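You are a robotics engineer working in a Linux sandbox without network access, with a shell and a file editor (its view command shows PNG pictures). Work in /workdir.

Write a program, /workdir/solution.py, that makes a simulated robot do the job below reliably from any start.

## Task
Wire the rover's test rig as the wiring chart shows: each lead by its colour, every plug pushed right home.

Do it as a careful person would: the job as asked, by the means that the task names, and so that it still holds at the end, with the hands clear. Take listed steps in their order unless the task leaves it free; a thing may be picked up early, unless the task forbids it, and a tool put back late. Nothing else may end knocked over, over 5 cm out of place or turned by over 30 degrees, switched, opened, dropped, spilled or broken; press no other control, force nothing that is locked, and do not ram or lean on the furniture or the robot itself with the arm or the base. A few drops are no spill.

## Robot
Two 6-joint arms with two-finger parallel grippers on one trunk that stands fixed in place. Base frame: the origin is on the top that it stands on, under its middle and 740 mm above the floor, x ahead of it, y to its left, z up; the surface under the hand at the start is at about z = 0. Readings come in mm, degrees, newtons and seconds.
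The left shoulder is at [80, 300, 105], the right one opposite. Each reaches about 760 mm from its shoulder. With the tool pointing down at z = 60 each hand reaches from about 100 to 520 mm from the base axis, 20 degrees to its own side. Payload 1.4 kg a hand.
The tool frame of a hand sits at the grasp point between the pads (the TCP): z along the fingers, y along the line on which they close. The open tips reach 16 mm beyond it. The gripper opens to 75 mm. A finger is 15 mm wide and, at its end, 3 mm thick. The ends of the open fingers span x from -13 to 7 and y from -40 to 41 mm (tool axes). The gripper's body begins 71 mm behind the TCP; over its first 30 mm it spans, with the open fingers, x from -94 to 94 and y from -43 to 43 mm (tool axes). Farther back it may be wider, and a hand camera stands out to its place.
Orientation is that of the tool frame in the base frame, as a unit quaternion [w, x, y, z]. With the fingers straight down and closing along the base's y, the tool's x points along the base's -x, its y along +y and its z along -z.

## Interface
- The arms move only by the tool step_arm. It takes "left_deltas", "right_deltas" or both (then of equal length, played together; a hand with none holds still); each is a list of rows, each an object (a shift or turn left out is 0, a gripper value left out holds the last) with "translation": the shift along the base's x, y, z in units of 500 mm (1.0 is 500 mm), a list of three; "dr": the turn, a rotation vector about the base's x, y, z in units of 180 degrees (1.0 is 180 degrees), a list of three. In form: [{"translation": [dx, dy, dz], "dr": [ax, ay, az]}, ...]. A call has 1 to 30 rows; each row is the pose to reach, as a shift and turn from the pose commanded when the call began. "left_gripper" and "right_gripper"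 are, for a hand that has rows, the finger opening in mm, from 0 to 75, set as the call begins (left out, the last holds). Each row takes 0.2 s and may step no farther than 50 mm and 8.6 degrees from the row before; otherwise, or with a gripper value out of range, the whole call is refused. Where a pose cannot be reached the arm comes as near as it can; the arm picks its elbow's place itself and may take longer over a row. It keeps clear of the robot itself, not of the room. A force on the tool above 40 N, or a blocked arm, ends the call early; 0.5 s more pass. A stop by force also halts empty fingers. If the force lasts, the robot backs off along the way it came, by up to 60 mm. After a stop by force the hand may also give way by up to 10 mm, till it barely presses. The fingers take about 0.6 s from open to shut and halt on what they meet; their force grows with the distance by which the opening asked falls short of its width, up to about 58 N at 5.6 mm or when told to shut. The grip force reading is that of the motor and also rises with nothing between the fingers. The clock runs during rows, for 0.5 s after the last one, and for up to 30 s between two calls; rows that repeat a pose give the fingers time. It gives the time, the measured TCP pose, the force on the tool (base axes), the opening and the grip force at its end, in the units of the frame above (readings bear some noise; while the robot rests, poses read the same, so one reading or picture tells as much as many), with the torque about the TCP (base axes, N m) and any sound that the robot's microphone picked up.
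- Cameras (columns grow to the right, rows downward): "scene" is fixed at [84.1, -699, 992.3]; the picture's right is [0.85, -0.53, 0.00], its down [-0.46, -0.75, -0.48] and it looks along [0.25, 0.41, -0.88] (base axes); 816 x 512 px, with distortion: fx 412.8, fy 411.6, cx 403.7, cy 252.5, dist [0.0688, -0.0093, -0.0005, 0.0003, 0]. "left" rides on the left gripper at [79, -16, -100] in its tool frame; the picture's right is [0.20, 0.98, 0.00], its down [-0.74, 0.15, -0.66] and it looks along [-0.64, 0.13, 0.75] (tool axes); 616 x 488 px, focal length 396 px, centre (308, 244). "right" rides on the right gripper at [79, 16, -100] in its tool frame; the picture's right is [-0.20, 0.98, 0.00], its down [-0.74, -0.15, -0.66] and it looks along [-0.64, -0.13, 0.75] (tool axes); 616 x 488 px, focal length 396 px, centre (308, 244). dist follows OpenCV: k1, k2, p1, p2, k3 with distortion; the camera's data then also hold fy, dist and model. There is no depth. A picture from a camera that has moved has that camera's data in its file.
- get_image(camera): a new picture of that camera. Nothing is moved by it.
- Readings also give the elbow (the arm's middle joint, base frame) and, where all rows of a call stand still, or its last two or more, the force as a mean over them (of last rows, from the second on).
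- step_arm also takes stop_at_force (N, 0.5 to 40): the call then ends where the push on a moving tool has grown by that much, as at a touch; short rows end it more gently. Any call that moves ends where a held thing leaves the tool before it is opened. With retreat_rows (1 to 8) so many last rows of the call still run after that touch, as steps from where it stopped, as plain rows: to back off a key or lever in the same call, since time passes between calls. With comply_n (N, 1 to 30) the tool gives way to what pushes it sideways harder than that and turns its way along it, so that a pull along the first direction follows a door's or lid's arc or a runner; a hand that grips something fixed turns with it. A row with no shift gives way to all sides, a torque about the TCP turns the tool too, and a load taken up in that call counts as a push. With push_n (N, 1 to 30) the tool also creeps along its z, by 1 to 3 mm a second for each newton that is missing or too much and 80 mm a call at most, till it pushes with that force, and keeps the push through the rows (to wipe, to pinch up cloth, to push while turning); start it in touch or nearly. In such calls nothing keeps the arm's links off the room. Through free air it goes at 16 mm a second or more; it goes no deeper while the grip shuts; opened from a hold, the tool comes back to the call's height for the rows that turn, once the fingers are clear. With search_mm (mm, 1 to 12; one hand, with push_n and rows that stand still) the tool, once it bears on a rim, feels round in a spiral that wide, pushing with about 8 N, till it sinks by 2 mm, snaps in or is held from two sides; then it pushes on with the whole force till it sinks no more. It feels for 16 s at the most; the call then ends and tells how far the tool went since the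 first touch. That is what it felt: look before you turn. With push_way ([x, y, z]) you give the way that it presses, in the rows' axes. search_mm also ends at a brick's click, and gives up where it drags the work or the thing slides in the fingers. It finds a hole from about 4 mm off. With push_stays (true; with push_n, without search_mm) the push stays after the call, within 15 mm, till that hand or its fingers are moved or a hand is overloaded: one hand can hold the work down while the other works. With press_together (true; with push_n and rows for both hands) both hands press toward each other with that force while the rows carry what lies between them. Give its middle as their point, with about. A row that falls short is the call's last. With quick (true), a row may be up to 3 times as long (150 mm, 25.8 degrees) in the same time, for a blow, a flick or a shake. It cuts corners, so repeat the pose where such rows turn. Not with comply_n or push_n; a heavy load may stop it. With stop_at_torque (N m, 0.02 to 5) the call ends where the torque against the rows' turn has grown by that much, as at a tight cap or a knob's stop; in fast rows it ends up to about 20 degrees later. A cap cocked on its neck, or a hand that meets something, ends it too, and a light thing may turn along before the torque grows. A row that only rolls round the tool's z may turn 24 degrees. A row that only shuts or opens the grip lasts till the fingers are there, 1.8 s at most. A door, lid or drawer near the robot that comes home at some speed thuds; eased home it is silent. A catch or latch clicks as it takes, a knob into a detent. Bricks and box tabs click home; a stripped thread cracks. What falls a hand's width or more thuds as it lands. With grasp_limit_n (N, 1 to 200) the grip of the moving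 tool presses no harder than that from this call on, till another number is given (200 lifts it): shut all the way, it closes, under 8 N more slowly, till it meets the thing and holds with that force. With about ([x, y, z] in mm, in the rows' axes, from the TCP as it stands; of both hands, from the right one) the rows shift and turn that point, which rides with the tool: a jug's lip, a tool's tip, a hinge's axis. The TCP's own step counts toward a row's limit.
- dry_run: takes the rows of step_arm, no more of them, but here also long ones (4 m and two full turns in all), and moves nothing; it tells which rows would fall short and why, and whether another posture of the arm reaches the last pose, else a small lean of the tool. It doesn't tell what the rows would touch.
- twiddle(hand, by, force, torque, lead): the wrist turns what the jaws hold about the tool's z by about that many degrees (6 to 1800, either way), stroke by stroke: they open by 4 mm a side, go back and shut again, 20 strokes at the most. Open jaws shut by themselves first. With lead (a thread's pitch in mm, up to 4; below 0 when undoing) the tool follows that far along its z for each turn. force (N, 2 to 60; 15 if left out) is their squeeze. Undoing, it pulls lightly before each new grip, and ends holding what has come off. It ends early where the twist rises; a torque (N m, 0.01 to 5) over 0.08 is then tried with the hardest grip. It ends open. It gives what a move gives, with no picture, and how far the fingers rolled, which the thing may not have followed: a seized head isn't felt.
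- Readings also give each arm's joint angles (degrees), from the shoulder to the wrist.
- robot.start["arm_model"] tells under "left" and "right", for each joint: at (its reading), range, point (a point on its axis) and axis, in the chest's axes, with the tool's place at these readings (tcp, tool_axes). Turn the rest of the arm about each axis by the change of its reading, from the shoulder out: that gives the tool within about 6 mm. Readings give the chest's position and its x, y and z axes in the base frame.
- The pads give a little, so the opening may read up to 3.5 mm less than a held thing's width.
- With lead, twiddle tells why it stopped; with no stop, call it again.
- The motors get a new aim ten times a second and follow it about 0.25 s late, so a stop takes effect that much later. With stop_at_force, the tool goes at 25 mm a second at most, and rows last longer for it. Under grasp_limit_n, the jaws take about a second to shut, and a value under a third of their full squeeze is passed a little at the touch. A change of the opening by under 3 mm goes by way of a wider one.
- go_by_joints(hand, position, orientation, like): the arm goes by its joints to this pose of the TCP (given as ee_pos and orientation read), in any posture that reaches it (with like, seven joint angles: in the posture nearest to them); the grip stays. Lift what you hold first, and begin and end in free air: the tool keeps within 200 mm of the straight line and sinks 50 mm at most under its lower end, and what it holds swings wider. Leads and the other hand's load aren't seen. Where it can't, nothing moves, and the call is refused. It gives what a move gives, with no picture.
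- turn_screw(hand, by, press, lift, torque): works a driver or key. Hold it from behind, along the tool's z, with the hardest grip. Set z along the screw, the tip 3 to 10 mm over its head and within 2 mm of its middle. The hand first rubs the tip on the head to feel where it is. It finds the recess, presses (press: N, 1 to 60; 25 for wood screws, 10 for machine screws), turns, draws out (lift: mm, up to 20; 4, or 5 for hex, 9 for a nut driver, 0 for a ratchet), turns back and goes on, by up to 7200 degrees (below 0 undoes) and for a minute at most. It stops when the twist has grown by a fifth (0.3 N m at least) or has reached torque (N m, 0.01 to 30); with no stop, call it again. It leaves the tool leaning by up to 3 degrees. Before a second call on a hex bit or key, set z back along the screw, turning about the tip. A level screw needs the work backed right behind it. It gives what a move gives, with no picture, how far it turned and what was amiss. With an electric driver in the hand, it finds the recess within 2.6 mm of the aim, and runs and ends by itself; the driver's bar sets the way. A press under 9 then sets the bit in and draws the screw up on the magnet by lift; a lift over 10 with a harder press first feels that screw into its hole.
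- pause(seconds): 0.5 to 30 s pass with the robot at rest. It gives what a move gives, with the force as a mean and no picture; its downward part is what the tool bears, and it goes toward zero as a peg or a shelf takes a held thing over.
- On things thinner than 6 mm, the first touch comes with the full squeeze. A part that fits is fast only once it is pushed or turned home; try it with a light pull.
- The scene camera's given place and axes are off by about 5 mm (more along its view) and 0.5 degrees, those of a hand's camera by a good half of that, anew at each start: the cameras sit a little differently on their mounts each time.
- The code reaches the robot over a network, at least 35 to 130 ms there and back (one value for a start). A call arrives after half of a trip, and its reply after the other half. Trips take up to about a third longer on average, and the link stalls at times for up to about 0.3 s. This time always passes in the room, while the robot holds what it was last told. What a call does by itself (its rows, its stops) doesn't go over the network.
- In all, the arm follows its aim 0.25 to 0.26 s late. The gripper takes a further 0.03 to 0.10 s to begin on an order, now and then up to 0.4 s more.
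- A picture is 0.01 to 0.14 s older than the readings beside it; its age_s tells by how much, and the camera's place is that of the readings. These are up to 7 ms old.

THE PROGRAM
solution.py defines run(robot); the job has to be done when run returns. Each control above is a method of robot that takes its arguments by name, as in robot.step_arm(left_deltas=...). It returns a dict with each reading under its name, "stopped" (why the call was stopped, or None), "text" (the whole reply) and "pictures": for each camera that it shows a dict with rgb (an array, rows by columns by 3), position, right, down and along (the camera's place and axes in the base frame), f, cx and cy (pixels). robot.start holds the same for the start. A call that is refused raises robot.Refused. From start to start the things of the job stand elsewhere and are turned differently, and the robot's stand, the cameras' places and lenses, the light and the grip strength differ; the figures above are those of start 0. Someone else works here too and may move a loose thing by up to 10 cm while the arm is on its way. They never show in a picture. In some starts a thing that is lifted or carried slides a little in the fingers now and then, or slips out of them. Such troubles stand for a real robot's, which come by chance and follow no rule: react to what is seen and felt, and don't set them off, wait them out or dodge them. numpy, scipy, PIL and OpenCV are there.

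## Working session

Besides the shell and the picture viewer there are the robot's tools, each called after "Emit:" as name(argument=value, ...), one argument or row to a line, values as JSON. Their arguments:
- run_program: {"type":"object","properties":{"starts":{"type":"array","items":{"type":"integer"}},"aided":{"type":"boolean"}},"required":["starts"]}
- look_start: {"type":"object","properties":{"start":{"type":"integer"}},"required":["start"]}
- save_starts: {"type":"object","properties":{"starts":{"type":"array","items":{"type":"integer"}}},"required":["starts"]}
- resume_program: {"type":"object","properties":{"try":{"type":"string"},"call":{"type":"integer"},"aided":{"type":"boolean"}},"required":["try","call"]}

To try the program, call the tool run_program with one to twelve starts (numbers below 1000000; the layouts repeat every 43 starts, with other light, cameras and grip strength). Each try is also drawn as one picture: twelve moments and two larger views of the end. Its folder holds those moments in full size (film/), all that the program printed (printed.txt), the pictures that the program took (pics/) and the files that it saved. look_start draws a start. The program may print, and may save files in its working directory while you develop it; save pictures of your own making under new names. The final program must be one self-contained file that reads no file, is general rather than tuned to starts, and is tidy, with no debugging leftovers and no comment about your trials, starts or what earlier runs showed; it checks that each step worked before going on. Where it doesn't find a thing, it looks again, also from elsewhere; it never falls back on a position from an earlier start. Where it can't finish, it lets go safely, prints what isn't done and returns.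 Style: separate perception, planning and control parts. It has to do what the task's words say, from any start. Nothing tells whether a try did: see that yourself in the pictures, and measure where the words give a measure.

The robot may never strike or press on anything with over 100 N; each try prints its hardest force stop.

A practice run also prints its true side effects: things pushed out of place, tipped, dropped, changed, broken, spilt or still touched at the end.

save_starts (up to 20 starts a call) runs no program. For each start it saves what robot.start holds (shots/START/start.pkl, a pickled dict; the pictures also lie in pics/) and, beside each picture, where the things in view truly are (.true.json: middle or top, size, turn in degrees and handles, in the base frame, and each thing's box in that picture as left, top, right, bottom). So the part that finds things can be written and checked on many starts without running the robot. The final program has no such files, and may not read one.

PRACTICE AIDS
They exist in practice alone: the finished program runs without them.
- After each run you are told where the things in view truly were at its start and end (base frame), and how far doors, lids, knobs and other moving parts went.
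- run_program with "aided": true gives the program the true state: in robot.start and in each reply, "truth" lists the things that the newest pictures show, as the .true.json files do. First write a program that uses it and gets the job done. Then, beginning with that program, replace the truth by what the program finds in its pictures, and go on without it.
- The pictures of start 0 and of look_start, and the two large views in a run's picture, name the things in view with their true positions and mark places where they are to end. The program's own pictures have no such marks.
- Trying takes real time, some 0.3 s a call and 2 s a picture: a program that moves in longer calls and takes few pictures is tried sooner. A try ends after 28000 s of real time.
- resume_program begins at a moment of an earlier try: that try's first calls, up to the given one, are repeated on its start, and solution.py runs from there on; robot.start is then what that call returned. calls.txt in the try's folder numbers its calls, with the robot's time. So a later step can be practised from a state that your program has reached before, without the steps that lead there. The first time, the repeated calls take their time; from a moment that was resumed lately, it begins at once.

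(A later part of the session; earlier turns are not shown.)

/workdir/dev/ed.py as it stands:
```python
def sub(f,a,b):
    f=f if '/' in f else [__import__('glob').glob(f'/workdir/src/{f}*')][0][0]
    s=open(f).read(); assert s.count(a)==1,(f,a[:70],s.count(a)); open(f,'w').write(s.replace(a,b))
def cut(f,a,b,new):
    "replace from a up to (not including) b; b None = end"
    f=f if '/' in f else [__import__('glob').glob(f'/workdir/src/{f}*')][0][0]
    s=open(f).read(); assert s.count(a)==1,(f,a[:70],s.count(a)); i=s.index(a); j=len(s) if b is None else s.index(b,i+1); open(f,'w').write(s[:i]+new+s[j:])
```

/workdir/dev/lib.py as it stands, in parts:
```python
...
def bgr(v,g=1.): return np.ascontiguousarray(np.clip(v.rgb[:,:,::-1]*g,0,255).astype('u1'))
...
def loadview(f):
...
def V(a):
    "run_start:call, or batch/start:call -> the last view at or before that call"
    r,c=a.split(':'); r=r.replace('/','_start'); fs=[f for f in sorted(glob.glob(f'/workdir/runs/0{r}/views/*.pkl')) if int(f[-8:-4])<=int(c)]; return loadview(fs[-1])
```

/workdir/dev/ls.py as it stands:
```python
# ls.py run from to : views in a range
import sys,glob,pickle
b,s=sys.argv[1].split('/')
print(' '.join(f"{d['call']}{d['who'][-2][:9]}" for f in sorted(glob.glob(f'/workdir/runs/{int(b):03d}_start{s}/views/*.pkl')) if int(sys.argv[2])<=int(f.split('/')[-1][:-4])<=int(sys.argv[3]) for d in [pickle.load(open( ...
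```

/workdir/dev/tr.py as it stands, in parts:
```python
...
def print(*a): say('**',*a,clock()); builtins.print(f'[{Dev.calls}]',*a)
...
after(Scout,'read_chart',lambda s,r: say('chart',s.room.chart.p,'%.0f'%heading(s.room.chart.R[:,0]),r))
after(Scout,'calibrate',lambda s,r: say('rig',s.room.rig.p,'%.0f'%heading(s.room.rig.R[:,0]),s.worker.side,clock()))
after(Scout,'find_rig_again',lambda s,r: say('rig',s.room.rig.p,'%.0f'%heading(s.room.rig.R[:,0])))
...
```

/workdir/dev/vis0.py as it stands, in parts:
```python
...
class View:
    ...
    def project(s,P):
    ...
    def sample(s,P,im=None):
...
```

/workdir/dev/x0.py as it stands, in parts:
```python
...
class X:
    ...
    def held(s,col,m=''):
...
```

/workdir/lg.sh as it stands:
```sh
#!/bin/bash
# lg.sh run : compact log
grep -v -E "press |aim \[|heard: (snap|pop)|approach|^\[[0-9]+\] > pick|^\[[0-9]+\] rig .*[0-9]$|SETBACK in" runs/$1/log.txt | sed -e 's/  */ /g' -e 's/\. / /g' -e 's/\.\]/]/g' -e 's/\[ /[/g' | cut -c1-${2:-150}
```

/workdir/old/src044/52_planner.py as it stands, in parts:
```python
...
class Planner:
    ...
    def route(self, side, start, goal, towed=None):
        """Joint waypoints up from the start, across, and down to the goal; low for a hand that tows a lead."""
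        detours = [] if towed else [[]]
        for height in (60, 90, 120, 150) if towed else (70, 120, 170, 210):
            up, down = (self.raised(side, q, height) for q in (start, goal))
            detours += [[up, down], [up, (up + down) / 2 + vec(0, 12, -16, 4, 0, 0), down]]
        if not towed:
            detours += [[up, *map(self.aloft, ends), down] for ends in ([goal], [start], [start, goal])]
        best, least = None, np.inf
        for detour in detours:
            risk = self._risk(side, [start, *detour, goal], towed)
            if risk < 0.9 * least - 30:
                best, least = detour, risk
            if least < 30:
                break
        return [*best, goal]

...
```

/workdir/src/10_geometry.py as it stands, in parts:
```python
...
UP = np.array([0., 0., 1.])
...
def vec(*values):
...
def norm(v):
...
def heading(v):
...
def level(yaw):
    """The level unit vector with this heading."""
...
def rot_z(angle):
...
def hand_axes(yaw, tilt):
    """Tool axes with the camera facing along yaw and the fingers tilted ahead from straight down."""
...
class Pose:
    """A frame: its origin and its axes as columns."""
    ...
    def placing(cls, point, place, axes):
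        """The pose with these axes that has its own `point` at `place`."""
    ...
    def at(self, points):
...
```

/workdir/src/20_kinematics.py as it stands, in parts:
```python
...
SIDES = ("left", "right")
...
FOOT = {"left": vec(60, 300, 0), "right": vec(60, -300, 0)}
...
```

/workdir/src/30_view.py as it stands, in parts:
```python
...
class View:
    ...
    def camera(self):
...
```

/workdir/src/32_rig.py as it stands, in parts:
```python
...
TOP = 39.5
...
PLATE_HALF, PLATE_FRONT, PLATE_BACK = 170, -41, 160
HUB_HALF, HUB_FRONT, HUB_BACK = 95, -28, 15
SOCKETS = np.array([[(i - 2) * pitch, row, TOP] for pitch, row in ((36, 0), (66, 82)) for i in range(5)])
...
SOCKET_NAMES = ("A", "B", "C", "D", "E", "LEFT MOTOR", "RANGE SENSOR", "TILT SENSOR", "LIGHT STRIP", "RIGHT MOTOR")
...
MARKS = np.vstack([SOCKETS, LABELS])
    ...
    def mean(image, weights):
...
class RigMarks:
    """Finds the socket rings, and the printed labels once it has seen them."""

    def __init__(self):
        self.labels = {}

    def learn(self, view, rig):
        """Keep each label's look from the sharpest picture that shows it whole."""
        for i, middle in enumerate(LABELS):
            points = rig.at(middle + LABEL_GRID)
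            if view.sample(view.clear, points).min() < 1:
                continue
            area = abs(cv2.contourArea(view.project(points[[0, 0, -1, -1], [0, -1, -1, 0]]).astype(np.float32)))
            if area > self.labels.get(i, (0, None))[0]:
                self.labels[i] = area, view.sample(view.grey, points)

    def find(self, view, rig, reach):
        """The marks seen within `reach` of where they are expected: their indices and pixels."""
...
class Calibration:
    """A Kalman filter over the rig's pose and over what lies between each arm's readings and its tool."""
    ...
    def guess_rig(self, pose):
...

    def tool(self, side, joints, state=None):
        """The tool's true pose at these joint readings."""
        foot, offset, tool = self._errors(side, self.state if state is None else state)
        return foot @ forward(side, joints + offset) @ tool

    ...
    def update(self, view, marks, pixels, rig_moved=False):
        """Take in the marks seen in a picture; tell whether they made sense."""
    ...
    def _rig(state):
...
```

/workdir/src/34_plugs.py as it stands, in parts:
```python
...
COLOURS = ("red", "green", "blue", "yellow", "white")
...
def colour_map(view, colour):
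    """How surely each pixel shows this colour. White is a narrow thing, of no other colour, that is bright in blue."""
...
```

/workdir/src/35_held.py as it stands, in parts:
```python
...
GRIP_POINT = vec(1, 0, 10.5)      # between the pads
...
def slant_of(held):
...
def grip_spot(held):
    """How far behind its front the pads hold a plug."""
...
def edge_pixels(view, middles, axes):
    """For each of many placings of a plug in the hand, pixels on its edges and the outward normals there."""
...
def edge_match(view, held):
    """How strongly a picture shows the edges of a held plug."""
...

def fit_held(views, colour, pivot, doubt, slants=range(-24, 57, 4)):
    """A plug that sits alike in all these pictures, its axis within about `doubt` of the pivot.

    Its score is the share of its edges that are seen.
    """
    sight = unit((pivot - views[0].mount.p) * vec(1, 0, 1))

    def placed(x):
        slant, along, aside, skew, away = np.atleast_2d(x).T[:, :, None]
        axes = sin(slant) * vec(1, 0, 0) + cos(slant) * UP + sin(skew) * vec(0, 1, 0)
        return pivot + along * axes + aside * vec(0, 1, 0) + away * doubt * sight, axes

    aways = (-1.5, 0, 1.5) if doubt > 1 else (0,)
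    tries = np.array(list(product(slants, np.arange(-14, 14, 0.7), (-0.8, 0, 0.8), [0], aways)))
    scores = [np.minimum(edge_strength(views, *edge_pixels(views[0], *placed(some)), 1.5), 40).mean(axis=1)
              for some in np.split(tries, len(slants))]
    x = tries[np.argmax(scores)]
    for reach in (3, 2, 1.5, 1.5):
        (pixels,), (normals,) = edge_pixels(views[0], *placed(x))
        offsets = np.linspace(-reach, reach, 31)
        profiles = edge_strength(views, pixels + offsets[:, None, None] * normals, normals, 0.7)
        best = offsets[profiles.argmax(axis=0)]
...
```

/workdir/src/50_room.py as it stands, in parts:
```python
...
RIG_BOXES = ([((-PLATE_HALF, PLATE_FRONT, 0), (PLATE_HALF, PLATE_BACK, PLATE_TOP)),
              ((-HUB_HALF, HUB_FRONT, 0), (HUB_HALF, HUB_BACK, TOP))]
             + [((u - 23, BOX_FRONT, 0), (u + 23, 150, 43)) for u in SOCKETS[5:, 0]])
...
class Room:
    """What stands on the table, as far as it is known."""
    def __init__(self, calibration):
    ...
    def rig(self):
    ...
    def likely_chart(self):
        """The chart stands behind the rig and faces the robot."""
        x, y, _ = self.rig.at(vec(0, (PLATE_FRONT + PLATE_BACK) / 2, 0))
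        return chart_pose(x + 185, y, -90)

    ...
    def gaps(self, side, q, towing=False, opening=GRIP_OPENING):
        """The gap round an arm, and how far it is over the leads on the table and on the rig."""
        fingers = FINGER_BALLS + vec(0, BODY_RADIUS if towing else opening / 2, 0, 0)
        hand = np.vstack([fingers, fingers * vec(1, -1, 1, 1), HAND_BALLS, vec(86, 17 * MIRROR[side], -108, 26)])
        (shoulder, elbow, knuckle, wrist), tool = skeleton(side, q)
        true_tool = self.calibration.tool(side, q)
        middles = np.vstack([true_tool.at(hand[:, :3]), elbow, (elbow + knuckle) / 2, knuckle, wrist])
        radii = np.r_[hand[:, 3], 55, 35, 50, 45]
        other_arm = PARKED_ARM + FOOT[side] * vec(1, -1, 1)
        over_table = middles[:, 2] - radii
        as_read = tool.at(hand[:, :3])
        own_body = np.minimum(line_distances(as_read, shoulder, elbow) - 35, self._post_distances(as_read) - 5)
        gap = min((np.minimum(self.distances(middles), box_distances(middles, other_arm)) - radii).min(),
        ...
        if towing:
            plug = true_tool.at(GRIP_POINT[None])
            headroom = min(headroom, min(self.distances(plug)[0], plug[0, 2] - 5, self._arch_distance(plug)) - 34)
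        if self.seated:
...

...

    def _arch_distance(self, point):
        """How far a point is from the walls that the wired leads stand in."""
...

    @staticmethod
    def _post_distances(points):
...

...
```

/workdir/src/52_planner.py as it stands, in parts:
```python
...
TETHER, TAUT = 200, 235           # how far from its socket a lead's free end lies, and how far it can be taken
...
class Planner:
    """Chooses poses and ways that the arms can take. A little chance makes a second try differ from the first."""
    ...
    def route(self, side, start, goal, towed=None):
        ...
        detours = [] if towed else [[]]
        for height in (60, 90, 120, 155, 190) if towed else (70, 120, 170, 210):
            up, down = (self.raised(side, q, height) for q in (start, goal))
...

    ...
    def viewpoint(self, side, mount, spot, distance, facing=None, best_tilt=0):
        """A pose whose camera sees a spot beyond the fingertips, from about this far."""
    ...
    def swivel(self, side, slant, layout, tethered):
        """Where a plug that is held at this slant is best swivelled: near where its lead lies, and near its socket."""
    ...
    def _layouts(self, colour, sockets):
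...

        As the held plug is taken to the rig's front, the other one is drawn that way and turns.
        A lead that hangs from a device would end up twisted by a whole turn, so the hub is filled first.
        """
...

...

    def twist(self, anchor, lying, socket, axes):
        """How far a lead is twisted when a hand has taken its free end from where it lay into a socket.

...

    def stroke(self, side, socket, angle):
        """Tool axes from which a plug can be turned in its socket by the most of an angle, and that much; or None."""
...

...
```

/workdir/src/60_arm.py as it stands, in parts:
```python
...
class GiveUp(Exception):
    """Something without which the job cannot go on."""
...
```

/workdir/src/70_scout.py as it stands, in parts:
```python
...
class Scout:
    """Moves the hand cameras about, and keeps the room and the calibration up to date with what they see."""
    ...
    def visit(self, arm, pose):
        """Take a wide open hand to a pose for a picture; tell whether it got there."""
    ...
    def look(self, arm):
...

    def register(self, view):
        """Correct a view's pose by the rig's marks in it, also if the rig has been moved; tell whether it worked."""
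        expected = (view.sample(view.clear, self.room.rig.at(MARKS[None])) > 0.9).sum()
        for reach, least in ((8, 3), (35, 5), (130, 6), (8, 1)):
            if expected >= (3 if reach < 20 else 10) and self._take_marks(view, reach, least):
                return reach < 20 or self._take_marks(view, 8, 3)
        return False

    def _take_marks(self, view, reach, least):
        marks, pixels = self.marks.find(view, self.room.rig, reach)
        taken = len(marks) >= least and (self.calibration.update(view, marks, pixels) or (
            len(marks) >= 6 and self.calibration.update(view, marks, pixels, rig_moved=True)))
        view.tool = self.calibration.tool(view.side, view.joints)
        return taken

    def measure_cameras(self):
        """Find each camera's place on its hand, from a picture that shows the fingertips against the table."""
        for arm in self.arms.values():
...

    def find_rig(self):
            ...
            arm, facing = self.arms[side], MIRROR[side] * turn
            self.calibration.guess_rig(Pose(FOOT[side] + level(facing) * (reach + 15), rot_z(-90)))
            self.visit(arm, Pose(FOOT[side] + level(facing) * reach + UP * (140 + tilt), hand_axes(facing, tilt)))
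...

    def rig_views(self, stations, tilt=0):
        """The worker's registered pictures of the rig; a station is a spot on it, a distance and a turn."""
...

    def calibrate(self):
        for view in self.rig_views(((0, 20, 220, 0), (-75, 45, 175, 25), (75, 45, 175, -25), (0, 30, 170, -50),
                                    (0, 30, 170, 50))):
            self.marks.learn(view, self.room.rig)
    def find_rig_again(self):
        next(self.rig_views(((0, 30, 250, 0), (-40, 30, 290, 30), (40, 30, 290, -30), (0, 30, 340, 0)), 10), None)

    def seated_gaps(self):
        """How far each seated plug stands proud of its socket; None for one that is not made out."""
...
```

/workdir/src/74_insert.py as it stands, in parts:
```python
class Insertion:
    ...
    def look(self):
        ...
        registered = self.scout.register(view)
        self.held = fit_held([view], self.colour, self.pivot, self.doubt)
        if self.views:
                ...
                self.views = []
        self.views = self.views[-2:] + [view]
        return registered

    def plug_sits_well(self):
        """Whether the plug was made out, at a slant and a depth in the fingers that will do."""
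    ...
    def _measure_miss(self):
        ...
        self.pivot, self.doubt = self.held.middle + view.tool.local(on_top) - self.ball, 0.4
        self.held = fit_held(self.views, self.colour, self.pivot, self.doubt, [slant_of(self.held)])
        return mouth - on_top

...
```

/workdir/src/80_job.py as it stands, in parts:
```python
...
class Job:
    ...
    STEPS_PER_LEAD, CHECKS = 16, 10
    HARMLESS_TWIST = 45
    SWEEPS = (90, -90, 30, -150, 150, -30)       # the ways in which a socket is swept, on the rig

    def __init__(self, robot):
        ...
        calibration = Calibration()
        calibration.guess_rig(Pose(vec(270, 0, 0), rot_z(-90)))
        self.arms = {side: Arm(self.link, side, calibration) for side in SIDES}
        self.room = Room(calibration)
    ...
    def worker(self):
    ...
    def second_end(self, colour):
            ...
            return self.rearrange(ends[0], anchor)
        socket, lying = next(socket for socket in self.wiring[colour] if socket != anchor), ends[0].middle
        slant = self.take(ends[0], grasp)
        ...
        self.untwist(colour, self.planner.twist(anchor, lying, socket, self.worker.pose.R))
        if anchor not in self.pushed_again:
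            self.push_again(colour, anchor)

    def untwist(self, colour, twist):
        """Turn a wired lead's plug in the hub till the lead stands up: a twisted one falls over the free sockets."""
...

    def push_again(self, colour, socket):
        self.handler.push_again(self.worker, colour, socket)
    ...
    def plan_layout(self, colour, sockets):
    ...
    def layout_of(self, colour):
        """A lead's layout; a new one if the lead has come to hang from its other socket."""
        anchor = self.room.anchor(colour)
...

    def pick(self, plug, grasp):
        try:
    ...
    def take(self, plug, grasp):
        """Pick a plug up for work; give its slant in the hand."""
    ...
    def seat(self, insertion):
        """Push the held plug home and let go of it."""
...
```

View /workdir/v/m.png

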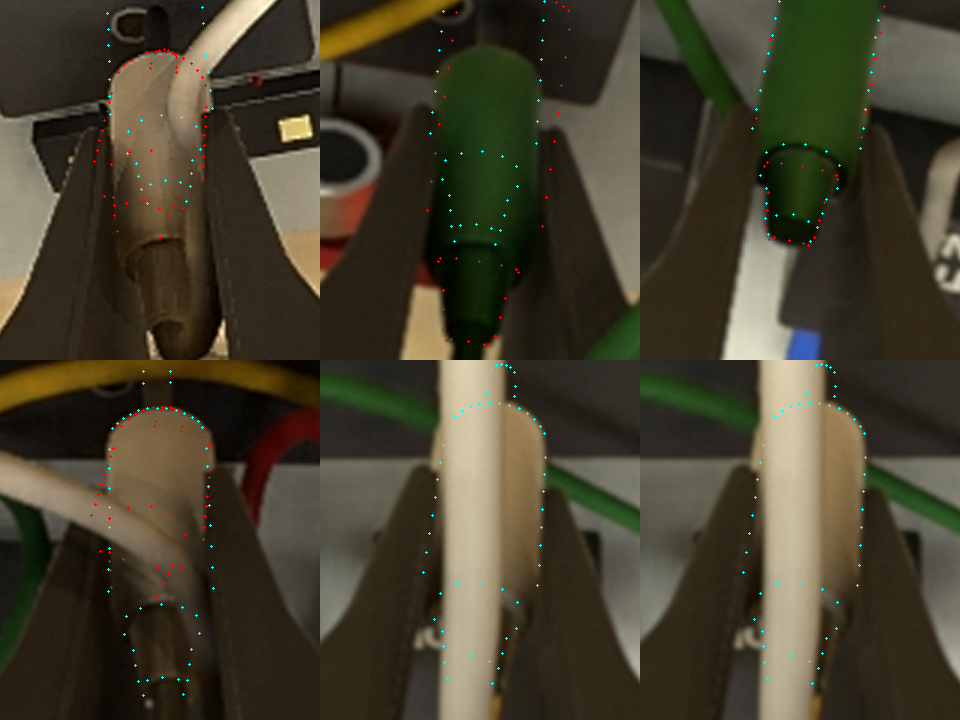

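```bash
cd /workdir && export OMP_NUM_THREADS=1 && cat > dev/e47.py <<'E'
from ed import *
# 1, 2
cut('80','        socket, lying = next(','        if anchor not in self.pushed_again','''        socket = next(socket for socket in self.wiring[colour] if socket != anchor)
        self.seat(self.swivel(colour, socket, self.take(ends[0], grasp)))
''')
cut('80','    def untwist(','    def push_again','')
sub('80','    HARMLESS_TWIST = 45\n','')
cut('52','    def twist(','    def stroke','')
sub('52','(60, 90, 120, 155, 190)','(60, 90, 120, 150)')
sub('50',', self._arch_distance(plug))',')')
cut('50','    def _arch_distance','    @staticmethod','')
sub('52','A lead that hangs from a device would end up twisted by a whole turn, so the hub is filled first.','A lead that hangs from a device ends up twisted and curls over the hub, so the hub is filled first.')
# held fit
sub('35','''def fit_held(views, colour, pivot, doubt, slants=range(-24, 57, 4)):
    """A plug that sits alike in all these pictures, its axis within about `doubt` of the pivot.
''','''def fit_held(views, colour, pivot, doubt, slants=range(-24, 57, 4), slide=14):
    """A plug that sits alike in all these pictures: within about `doubt` of the pivot, and `slide` along its axis.
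''')
sub('35','np.arange(-14, 14, 0.7)','np.arange(-slide, slide, 0.7)')
cut('74','        self.held = fit_held([view], self.colour','        self.views = self.views[-2:]','''        alone = self._fit([view])
        pooled = self._fit(self.views + [view]) if self.views else alone
        if edge_match(view, pooled) > 0.9 * edge_match(view, alone) or alone.score < 0.5:
            self.held = pooled
        else:
            self.held, self.views = alone, []
''')
sub('74','''    def plug_sits_well(self):''','''    def _fit(self, views):
        """The held plug in some pictures. If it is poorly made out, it is likelier to sit as it did before."""
        free = fit_held(views, self.colour, self.pivot, self.doubt)
        if free.score > 0.65 or self.held is None or self.held.score < 0.45:
            return free
        as_before = fit_held(views, self.colour, self.held.middle, self.doubt, [slant_of(self.held)], 3)
        as_before.score += 0.1
        return max(free, as_before, key=lambda held: held.score)

    def plug_sits_well(self):''')
sub('74','self.pivot, self.doubt, [slant_of(self.held)])\n        return mouth','self.pivot, self.doubt, [slant_of(self.held)], 3)\n        return mouth')
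E
cd dev && python3 e47.py && cat > hf.py <<'E'
from lib import *
ims=[]
for a,col in (('44/13:1512','white'),('44/15:1248','green'),('44/15:1393','green'),('44/22:1321','white'),('46/15:637','white'),('44/13:1499','white')):
    v=V(a); h=fit_held([v],col,GRIP_POINT,3); n=fit_held([v],col,GRIP_POINT+vec(0,0,-1),3,[11],3)
    print(a,'free %.1f s %.1f sc %.2f em %.1f'%(slant_of(h),grip_spot(h),h.score,edge_match(v,h)),'near %.1f s %.1f sc %.2f em %.1f'%(slant_of(n),grip_spot(n),n.score,edge_match(v,n)))
    im=cv2.resize(bgr(v,1.3),None,fx=3,fy=3,interpolation=cv2.INTER_CUBIC)
    for p,c in ((n,(255,255,0)),):
        for q in edge_pixels(v,p.middle[None],p.axis[None])[0][0]: cv2.circle(im,((q+.5)*3).astype(int),1,c,-1)
    c=((v.project(GRIP_POINT,v.mount))*3).astype(int); ims.append(im[c[1]-170:c[1]+190,c[0]-160:c[0]+160])
cv2.imwrite('/workdir/v/m.png',np.vstack([np.hstack(ims[:3]),np.hstack(ims[3:])]))
E
python3 hf.py
```

```text
44/13:1512 free -13.3 s 18.9 sc 0.51 em 17.1 near 9.0 s 11.5 sc 0.61 em 15.3
44/15:1248 free 45.7 s 17.3 sc 0.40 em 13.7 near 11.4 s 13.3 sc 0.45 em 11.2
44/15:1393 free 48.8 s 28.6 sc 0.41 em 11.3 near 20.0 s 15.4 sc 0.25 em 9.1
44/22:1321 free -12.0 s 18.3 sc 0.53 em 16.5 near 11.5 s 13.9 sc 0.50 em 14.1
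46/15:637 free 8.4 s 15.8 sc 0.37 em 15.4 near 6.2 s 10.0 sc 0.42 em 16.2
44/13:1499 free 19.2 s 24.8 sc 0.41 em 15.3 near 10.7 s 16.0 sc 0.63 em 17.8
```

View /workdir/v/m.png

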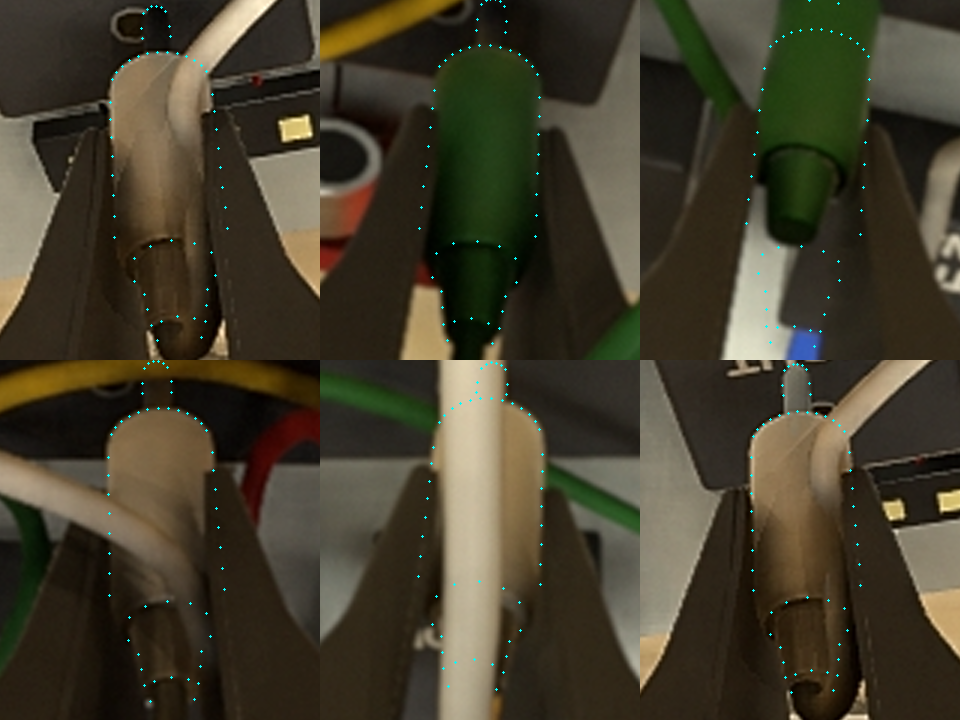

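```bash
cd /workdir/dev && export OMP_NUM_THREADS=1 && cat > fr.py <<'E'
from lib import *
from multiprocessing import Pool
def job(d):
    out=[]
    for f in sorted(glob.glob(d+'/views/*.pkl'))[:14]:
        v=loadview(f)
        if 'calibrate' in v.d['who'] and len(out)<5:
            m=RigMarks(); inview=int((v.sample(v.clear,v.rig.at(SOCKETS[None]))>.9).sum())
            row=[len(m.find(v,v.rig,35)[0])]
            if not out: row+=[len(m.find(v,Pose(v.rig.at(vec(s,0,0)),v.rig.R),150)[0]) for s in (0,70)]
            out.append('%d:%s/%d'%(v.d['call'],row,inview))
    return d[-11:],out
with Pool(8) as p:
    for r in p.map(job,sorted(glob.glob('/workdir/runs/04[3-6]_*'))): print(r[0],*r[1])
E
nproc; python3 fr.py
```

```text
1
043_start12 11:[9, 9, 9]/9 13:[3]/4 15:[4]/4 17:[7]/7 19:[7]/7
043_start13 11:[9, 9, 9]/9 13:[3]/4 15:[4]/4 17:[7]/7 19:[7]/8
043_start14 11:[9, 9, 9]/9 13:[3]/4 15:[4]/4 17:[5]/7 19:[7]/8
043_start15 14:[9, 9, 9]/9 16:[4]/4 18:[3]/4 20:[7]/7 22:[5]/6
043_start16 11:[9, 9, 9]/9 13:[3]/4 15:[4]/4 17:[5]/5 19:[7]/7
043_start17 14:[9, 9, 9]/9 16:[4]/4 18:[3]/4 20:[7]/7 22:[7]/7
043_start18 11:[9, 9, 9]/9 13:[2]/3 15:[4]/4 17:[5]/7 19:[7]/7
043_start19 11:[9, 9, 9]/9 13:[3]/4 15:[3]/4 17:[5]/6 19:[7]/8
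043_start20 11:[9, 9, 9]/9 13:[3]/4 15:[4]/4 17:[5]/6 19:[7]/8
043_start21 34:[9, 9, 9]/9 36:[3]/3 38:[4]/4
043_start22 11:[9, 9, 9]/9 13:[3]/4 15:[3]/4 17:[5]/6 19:[7]/8
043_start26 14:[9, 9, 9]/9 16:[4]/4 18:[2]/4 20:[6]/6 22:[5]/6
/044_start1
044_start12 11:[9, 9, 9]/9 13:[3]/3 15:[4]/4 17:[7]/8 19:[7]/7
044_start13 11:[9, 9, 9]/9 13:[3]/4 15:[4]/4 17:[7]/7 19:[7]/8
044_start15 14:[9, 9, 9]/9 16:[4]/4 18:[3]/4 20:[7]/7 22:[5]/6
044_start16 11:[9, 9, 9]/9 13:[3]/4 15:[4]/4 17:[5]/5 19:[7]/7
044_start17 14:[9, 9, 9]/9 16:[4]/4 18:[3]/4 20:[7]/7 22:[7]/7
044_start19 11:[9, 9, 9]/8 13:[3]/4 15:[3]/4 17:[5]/5 19:[7]/7
044_start22 11:[9, 9, 9]/9 13:[3]/4 15:[3]/4 17:[5]/6 19:[7]/8
044_start26 14:[9, 9, 9]/9 16:[4]/4 18:[2]/4 20:[7]/6 22:[5]/5
/044_start3 11:[9, 9, 9]/9 13:[3]/4 15:[4]/4 17:[5]/7 19:[7]/7
044_start37 11:[9, 9, 9]/9 13:[4]/4 15:[3]/3 17:[7]/7 19:[7]/7
/044_start6 14:[9, 9, 9]/9 16:[4]/4 18:[3]/4 20:[7]/8 22:[5]/6
045_start12
/046_start1 14:[9, 9, 9]/9 16:[4]/4 18:[3]/4 20:[7]/7 22:[7]/6
046_start13 11:[9, 9, 9]/9 13:[3]/4 15:[4]/4 17:[7]/7 19:[7]/8
046_start15 14:[9, 9, 9]/9 16:[4]/4 18:[3]/4 20:[7]/7 22:[5]/6
046_start16 11:[9, 9, 9]/9 13:[3]/4 15:[4]/4 17:[6]/6 19:[7]/7
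046_start19 11:[9, 9, 9]/8 13:[3]/3 15:[3]/4 17:[5]/6 19:[7]/7
046_start21 34:[9, 9, 9]/9 36:[3]/3 38:[4]/4
046_start22 11:[9, 9, 9]/9 13:[3]/4 15:[3]/4 17:[5]/6 19:[7]/8
046_start28 14:[9, 9, 9]/9 16:[3]/4 18:[0]/4 20:[7]/7 22:[5]/5
046_start29 17:[9, 9, 9]/9 19:[4]/4 21:[3]/4 23:[7]/7 25:[6]/7
046_start37 11:[9, 9, 9]/9 13:[4]/4 15:[3]/3 17:[7]/7 19:[7]/8
/046_start6 14:[9, 9, 9]/9 16:[4]/4 18:[3]/4 20:[7]/7 22:[5]/6
/046_start9 11:[6, 7, 7]/9 13:[3]/4 15:[2]/4 17:[3]/6 19:[7]/8
```

```bash
cd /workdir/dev && export OMP_NUM_THREADS=1 && cat > e47b.py <<'E'
from ed import *
cut('32','    def __init__(self):\n        self.state','    def tool(','''    def __init__(self):
        self.start_over(Pose(vec(270, 0, 0), rot_z(-90)))

    def start_over(self, rig):
        """Forget what has been learnt, and guess where the rig is."""
        self.state = np.r_[rig.p[:2], heading(rig.R[:, 0]), np.zeros(48)]
        self.covariance = np.diag(np.r_[self.RIG_SPREAD, self.ARM_SPREAD, self.ARM_SPREAD] ** 2)
        self.last_joints = {side: np.zeros(6) for side in SIDES}

    @property
    def rig(self):
        return self._rig(self.state)

''')
sub('80','        calibration.guess_rig(Pose(vec(270, 0, 0), rot_z(-90)))\n','')
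cut('70','    def register(self, view):','    def measure_cameras','''    def register(self, view):
        """Correct a view's pose by the rig's marks in it, also if the rig has been moved; tell whether it worked."""
        expected = (view.sample(view.clear, self.room.rig.at(MARKS[None])) > 0.9).sum()
        for reach, least, turns in ((8, 3, [0]), (35, 5, [0]), (130, 6, [0]), (8, 1, [0]), (150, 7, [-40, -20, 20, 40])):
            if expected >= (3 if reach < 20 else 10) and self._take_marks(view, reach, least, turns):
                return reach < 20 or self._take_marks(view, 8, 3)
        return False

    def _take_marks(self, view, reach, least, turns=(0,)):
        guesses = [self.room.rig @ Pose.placing(RIG_MIDDLE, RIG_MIDDLE, rot_z(turn)) for turn in turns]
        marks, pixels = max((self.marks.find(view, rig, reach) for rig in guesses), key=lambda found: len(found[0]))
        taken = len(marks) >= least and (self.calibration.update(view, marks, pixels) or (
            len(marks) >= 6 and self.calibration.update(view, marks, pixels, rig_moved=True)))
        view.tool = self.calibration.tool(view.side, view.joints)
        return taken

''')
cut('70','            self.calibration.guess_rig(Pose(FOOT','    def rig_views','''            self.calibration.start_over(Pose(FOOT[side] + level(facing) * (reach + 15), rot_z(-90)))
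            self.visit(arm, Pose(FOOT[side] + level(facing) * reach + UP * (140 + tilt), hand_axes(facing, tilt)))
            if self._lock_on(arm.look(), 6) and self._make_sure_of_rig():
                return
        raise GiveUp("the rig was not found")

    def _lock_on(self, view, least):
        """Place the rig by at least so many of its sockets, and make the nearer arm the worker."""
        if not all(self._take_marks(view, *search) for search in ((150, 6), (35, 6), (8, least))):
            return False
        self.worker = min(self.arms.values(), key=lambda arm: norm(FOOT[arm.side] - self.room.rig.p))
        return True

    def _make_sure_of_rig(self):
        """Up to seven sockets can pass for their neighbours, so more than that must show in one picture."""
        arm, rig = self.worker, self.room.rig
        for u, distance in ((0, 220), (-66, 240), (66, 240), (0, 290)):
            self.calibration.start_over(rig)
            pose = self.planner.viewpoint(arm.side, arm.mount, rig.at(vec(u, 20, TOP + 5)), distance,
                                          heading(rig.R[:, 1]))
            if pose is not None and self.visit(arm, pose):
                view = arm.look()
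                if self._lock_on(view, 8):
                    self.marks.learn(view, self.room.rig)
                    return True
        return False

''')
sub('70','''((0, 20, 220, 0), (-75, 45, 175, 25), (75, 45, 175, -25), (0, 30, 170, -50),
                                    (0, 30, 170, 50))):''','''((-75, 45, 175, 25), (75, 45, 175, -25), (0, 30, 170, -50), (0, 30, 170, 50))):''')
sub('32','HUB_HALF, HUB_FRONT','RIG_MIDDLE = vec(0, (PLATE_FRONT + PLATE_BACK) / 2, 0)\nHUB_HALF, HUB_FRONT')
sub('50','self.rig.at(vec(0, (PLATE_FRONT + PLATE_BACK) / 2, 0))','self.rig.at(RIG_MIDDLE)')
E
python3 e47b.py && python3 ls.py 46/28 860 1060; cd ..; ./lg.sh 046_start28 170 | sed -n '/^\[8[0-9][0-9]\]/p' | head -40
```

```text
861il 863il 865il 873find_rig_ 875find_rig_ 877find_rig_ 879find_rig_ 881view_of 883view_of 885view_of 887view_of 889inspect 891pick 902swivel 926il 928swivel 947il 949swivel 968il 976find_rig_ 978find_rig_ 980find_rig_ 982find_rig_ 984view_of 986view_of 988view_of 990view_of 992inspect 994pick 1003swivel 1024il 1026swivel 1044il 1046il 1054find_rig_ 1056find_rig_ 1058find_rig_ 1060find_rig_
[817] PUSH True red LEFT MOTOR slant 15.4 s 16.3 x 9.3 y -0.2 sc 0.92 t1248 w2556 c98
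[820] gap LEFT MOTOR red 0.25 true y1.0 y1.0 r0.0 w0.0 w0.0 g0.0 g0.0
[823] search [red[320 555 8] rig[-334 -0] y76 d16 s0.95]
[835] < pick [red[320 554 10] rig[-334 -0] y75 d20 s0.73 G(left t22 away)] 1s
[835] swivel S([-150 -41 0] y-10 a-48 t35)
[857] sits True slant 8.3 s 12.5 x 4.5 y -0.1 sc 0.83
[859] (not registered)
[861] (not registered)
[863] (not registered)
[865] (not registered)
[865] ** Trying again: socket B could not be made out t1325 w2790 c112
[867] > put_down left L(LEFT MOTOR end [-318 7] land [-403 34])
[873] (not registered)
[875] (not registered)
[877] (not registered)
[879] (not registered)
[887] search [red[232 452 9] rig[-217 -69] y-16 d12 s0.99]
```

```bash
cd /workdir/dev && export OMP_NUM_THREADS=1 && cat > rg.py <<'E'
from lib import *
def scout_for(run,upto=30):
    cal=Calibration(); room=Room(cal); s=Scout({},room,Planner(room))
    for f in sorted(glob.glob(f'/workdir/runs/{run}/views/*.pkl'))[:14]:
        v=loadview(f)
        if 'calibrate' in v.d['who']:
            cal.state=v.d['state'].copy()
            if s.register(v): s.marks.learn(v,room.rig)
    return s
if __name__=='__main__':
    s=scout_for('046_start28'); P=s.calibration.covariance.copy(); ims=[]
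    for c in (859,861,863,865,873,875,877,879,902,926):
        v=V(f'46/28:{c}'); s.calibration.state=v.d['state'].copy(); s.calibration.covariance=P.copy(); t=time.time(); r=s.register(v)
        T=[t_ for t_ in v.d['truth'] if t_['name']=='test rig']
        print(c,r,v.d['state'][:3],s.calibration.state[:3],T and (T[0]['centre'],T[0]['yaw']),'%.1fs'%(time.time()-t))
        im=bgr(v)
        for q in v.project(s.room.rig.at(MARKS)): cv2.circle(im,np.clip(q,-99,999).astype(int),4,(0,255,0) if r else (0,0,255),1)
        ims.append(cv2.resize(im,None,fx=.6,fy=.6,interpolation=cv2.INTER_AREA))
    cv2.imwrite('/workdir/v/m.png',np.vstack([np.hstack(ims[:4]),np.hstack(ims[4:8])]))
E
python3 rg.py
```

```text
859 False [ 261.53  225.58 -100.18] [ 261.53  225.58 -100.18] ([251.0, 212.0, 22.0], -74.0) 6.2s
861 True [ 261.53  225.58 -100.18] [194.53 193.57 -74.34] ([251.0, 212.0, 22.0], -74.0) 6.7s
863 True [ 261.53  225.58 -100.18] [194.56 192.94 -74.24] ([251.0, 212.0, 22.0], -74.0) 5.9s
865 True [ 261.53  225.58 -100.18] [194.28 193.01 -74.41] ([251.0, 212.0, 22.0], -74.0) 6.3s
873 False [ 261.53  225.58 -100.18] [ 261.53  225.58 -100.18] ([247.0, 210.0, 22.0], -72.0) 6.1s
875 False [ 261.53  225.58 -100.18] [ 261.53  225.58 -100.18] ([247.0, 210.0, 22.0], -72.0) 6.1s
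877 False [ 261.53  225.58 -100.18] [ 261.53  225.58 -100.18] ([247.0, 210.0, 22.0], -72.0) 5.6s
879 False [ 261.53  225.58 -100.18] [ 261.53  225.58 -100.18] ([247.0, 210.0, 22.0], -72.0) 7.7s
902 False [ 261.53  225.58 -100.18] [ 261.53  225.58 -100.18] ([247.0, 210.0, 22.0], -72.0) 0.7s
926 False [ 261.53  225.58 -100.18] [ 261.53  225.58 -100.18] ([247.0, 210.0, 22.0], -72.0) 8.3s
```

View /workdir/v/m.png

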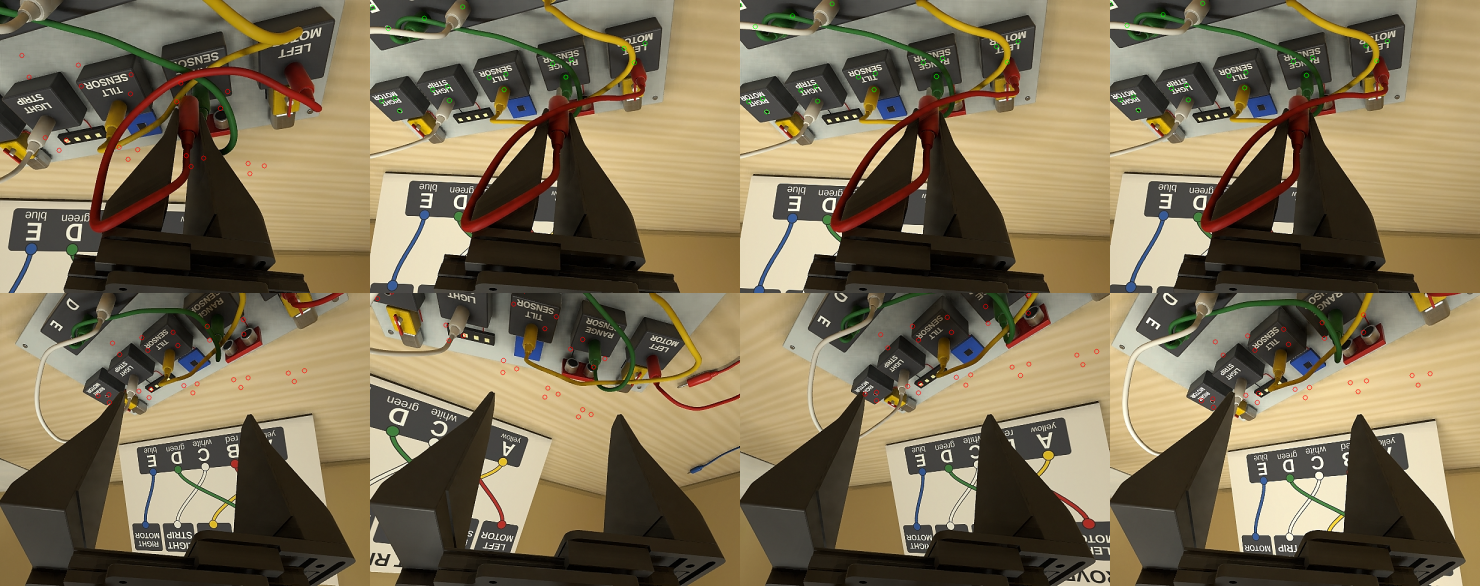

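```bash
cd /workdir/dev && export OMP_NUM_THREADS=1 && cat > e47c.py <<'E'
from ed import *
cut('70','        next(self.rig_views(((0, 30, 250, 0)','    def seated_gaps','''        stations = ((0, 20, 250, 0), (0, -50, 290, 0), (-70, -10, 300, 25), (70, -10, 300, -25), (0, -100, 340, 0))
        next(self.rig_views(stations, 10), None)

''')
cut('80','        """A lead\'s layout; a new one','    def pick(','''        """A lead's layout; a new one if the lead has come to hang from another place."""
        anchor, layout = self.room.anchor(colour), self.layouts[colour]
        if anchor is None:
            return layout
        span = norm((layout.free_end.middle - self.room.rig.at(SOCKETS[anchor]))[:2])
        return layout if anchor == layout.socket and abs(span - TETHER) < 25 else self.plan_layout(colour, [anchor])

''')
E
python3 e47c.py; cd ..; for r in 046_start15 046_start16 046_start19 046_start6 044_start13 044_start16 044_start19 044_start22 044_start3 044_start6 044_start15; do echo $r $(grep -E "> reseat" runs/$r/log.txt | sed 's/> reseat//' | tr '\n' ' ') AUD $(grep AUDIT runs/$r/log.txt | cut -d' ' -f1 | tr '\n' ' '); done
```

```text
046_start15 [530] white 2 [618] white 2 AUD [1282]
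046_start16 [602] white 2 [1193] white 2 [1220] white 2 [1363] white 2 AUD [1193] [1220] [1310] [1363] [1457] [1501]
046_start19 [829] red 1 AUD [1128]
046_start6 AUD [1230] [1258] [1289]
044_start13 [713] white 2 [992] red 1 [1469] white 8 [1669] red 1 [1843] red 1 [2023] red 1 AUD [1263] [1469] [1645] [1768] [1843] [1968] [2023]
044_start16 [1055] blue 4 [1131] blue 4 [1432] blue 4 [1570] blue 4 [1720] blue 4 AUD [1222] [1432] [1521] [1570] [1670] [1720] [1825]
044_start19 [685] white 2 [817] white 2 AUD [1339]
044_start22 [560] white 2 [645] white 2 [1285] white 2 AUD [1085] [1285]
044_start3 [874] red 1 [1125] blue 4 AUD [1225] [1460]
044_start6 [1600] red 1 [1703] red 1 [1924] red 1 [2115] red 1 AUD [1380] [1600] [1870] [1924] [2065] [2115] [2184]
044_start15 [1174] green 6 AUD [973] [1174]
```

```bash
cd /workdir/dev && export OMP_NUM_THREADS=1 && cat > lu.py <<'E'
from lib import *
from rg import scout_for
W={'yellow':(0,7),'red':(1,5),'white':(2,8),'green':(3,6),'blue':(4,9)}
def ring(view,colour,hole):
    pts=hole+np.array([[level(a)*r+UP*1.7 for a in range(0,360,10)] for r in (7.5,9.5,11.5,13.5)])
    e=view.camera.p-pts; t=np.clip(((hole-pts)[...,:2]*e[...,:2]).sum(-1)/(e[...,:2]**2).sum(-1),0,32/e[...,2])
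    vis=(np.linalg.norm((pts+t[...,None]*e-hole)[...,:2],axis=-1)>6.5)*view.sample(view.clear,pts)
    return view.sample(colour_map(view,colour),pts)*vis,vis
ims=[]
for run,call,k in (('46/16',1193,2),('46/16',1363,2),('46/6',1289,1),('46/15',1282,2),('44/13',1843,1),('44/16',1432,4),('44/22',1285,2),('44/6',1600,1),('44/13',1469,8),('44/15',1174,6)):
    d='0'+run.replace('/','_start'); s=scout_for(d); P=s.calibration.covariance.copy()
    fs=[f for f in sorted(glob.glob(f'/workdir/runs/{d}/views/*.pkl')) if int(f[-8:-4])<=call][-5:]
    E={c:[] for c in COLOURS}; row=[]
    for f in fs:
        v=loadview(f); s.calibration.state=v.d['state'].copy(); s.calibration.covariance=P.copy()
        if not s.register(v): continue
        hole=s.room.rig.at(SOCKETS[k])
        for c in COLOURS: E[c].append(ring(v,c,hole))
        q=v.project(hole).astype(int); row.append(cv2.resize(cv2.getRectSubPix(bgr(v,1.3),(90,90),tuple(map(float,q))),(150,150),interpolation=cv2.INTER_CUBIC))
    out={}
    for c in COLOURS:
        m,vis=np.array(E[c]).transpose(1,0,2,3)
        out[c]=round(float(((m.sum(0)/(vis.sum(0)+.5))**2).mean()*100),1)
    print(run,call,SOCKET_NAMES[k],out)
    ims.append(np.hstack(row+[np.zeros((150,150,3),'u1')]*(5-len(row))))
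cv2.imwrite('/workdir/v/m.png',np.hstack([np.vstack(ims[:5]),np.vstack(ims[5:])]))
E
python3 lu.py
```

```text
46/16 1193 C {'red': 0.0, 'green': 10.5, 'blue': 0.0, 'yellow': 0.0, 'white': 14.0}
46/16 1363 C {'red': 0.0, 'green': 15.6, 'blue': 0.0, 'yellow': 0.0, 'white': 12.4}
46/6 1289 B {'red': 0.1, 'green': 0.0, 'blue': 0.0, 'yellow': 6.3, 'white': 20.8}
46/15 1282 C {'red': 2.3, 'green': 4.6, 'blue': 0.0, 'yellow': 0.0, 'white': 19.6}
44/13 1843 B {'red': 0.1, 'green': 0.0, 'blue': 1.1, 'yellow': 11.7, 'white': 29.8}
44/16 1432 E {'red': 0.0, 'green': 0.0, 'blue': 1.3, 'yellow': 0.0, 'white': 25.4}
44/22 1285 C {'red': 0.0, 'green': 0.0, 'blue': 0.3, 'yellow': 7.6, 'white': 19.0}
44/6 1600 B {'red': 0.0, 'green': 0.0, 'blue': 0.1, 'yellow': 6.7, 'white': 25.1}
44/13 1469 LIGHT STRIP {'red': 0.0, 'green': 0.0, 'blue': 0.5, 'yellow': 0.0, 'white': 53.9}
44/15 1174 RANGE SENSOR {'red': 0.0, 'green': 2.9, 'blue': 0.0, 'yellow': 3.4, 'white': 36.3}
```

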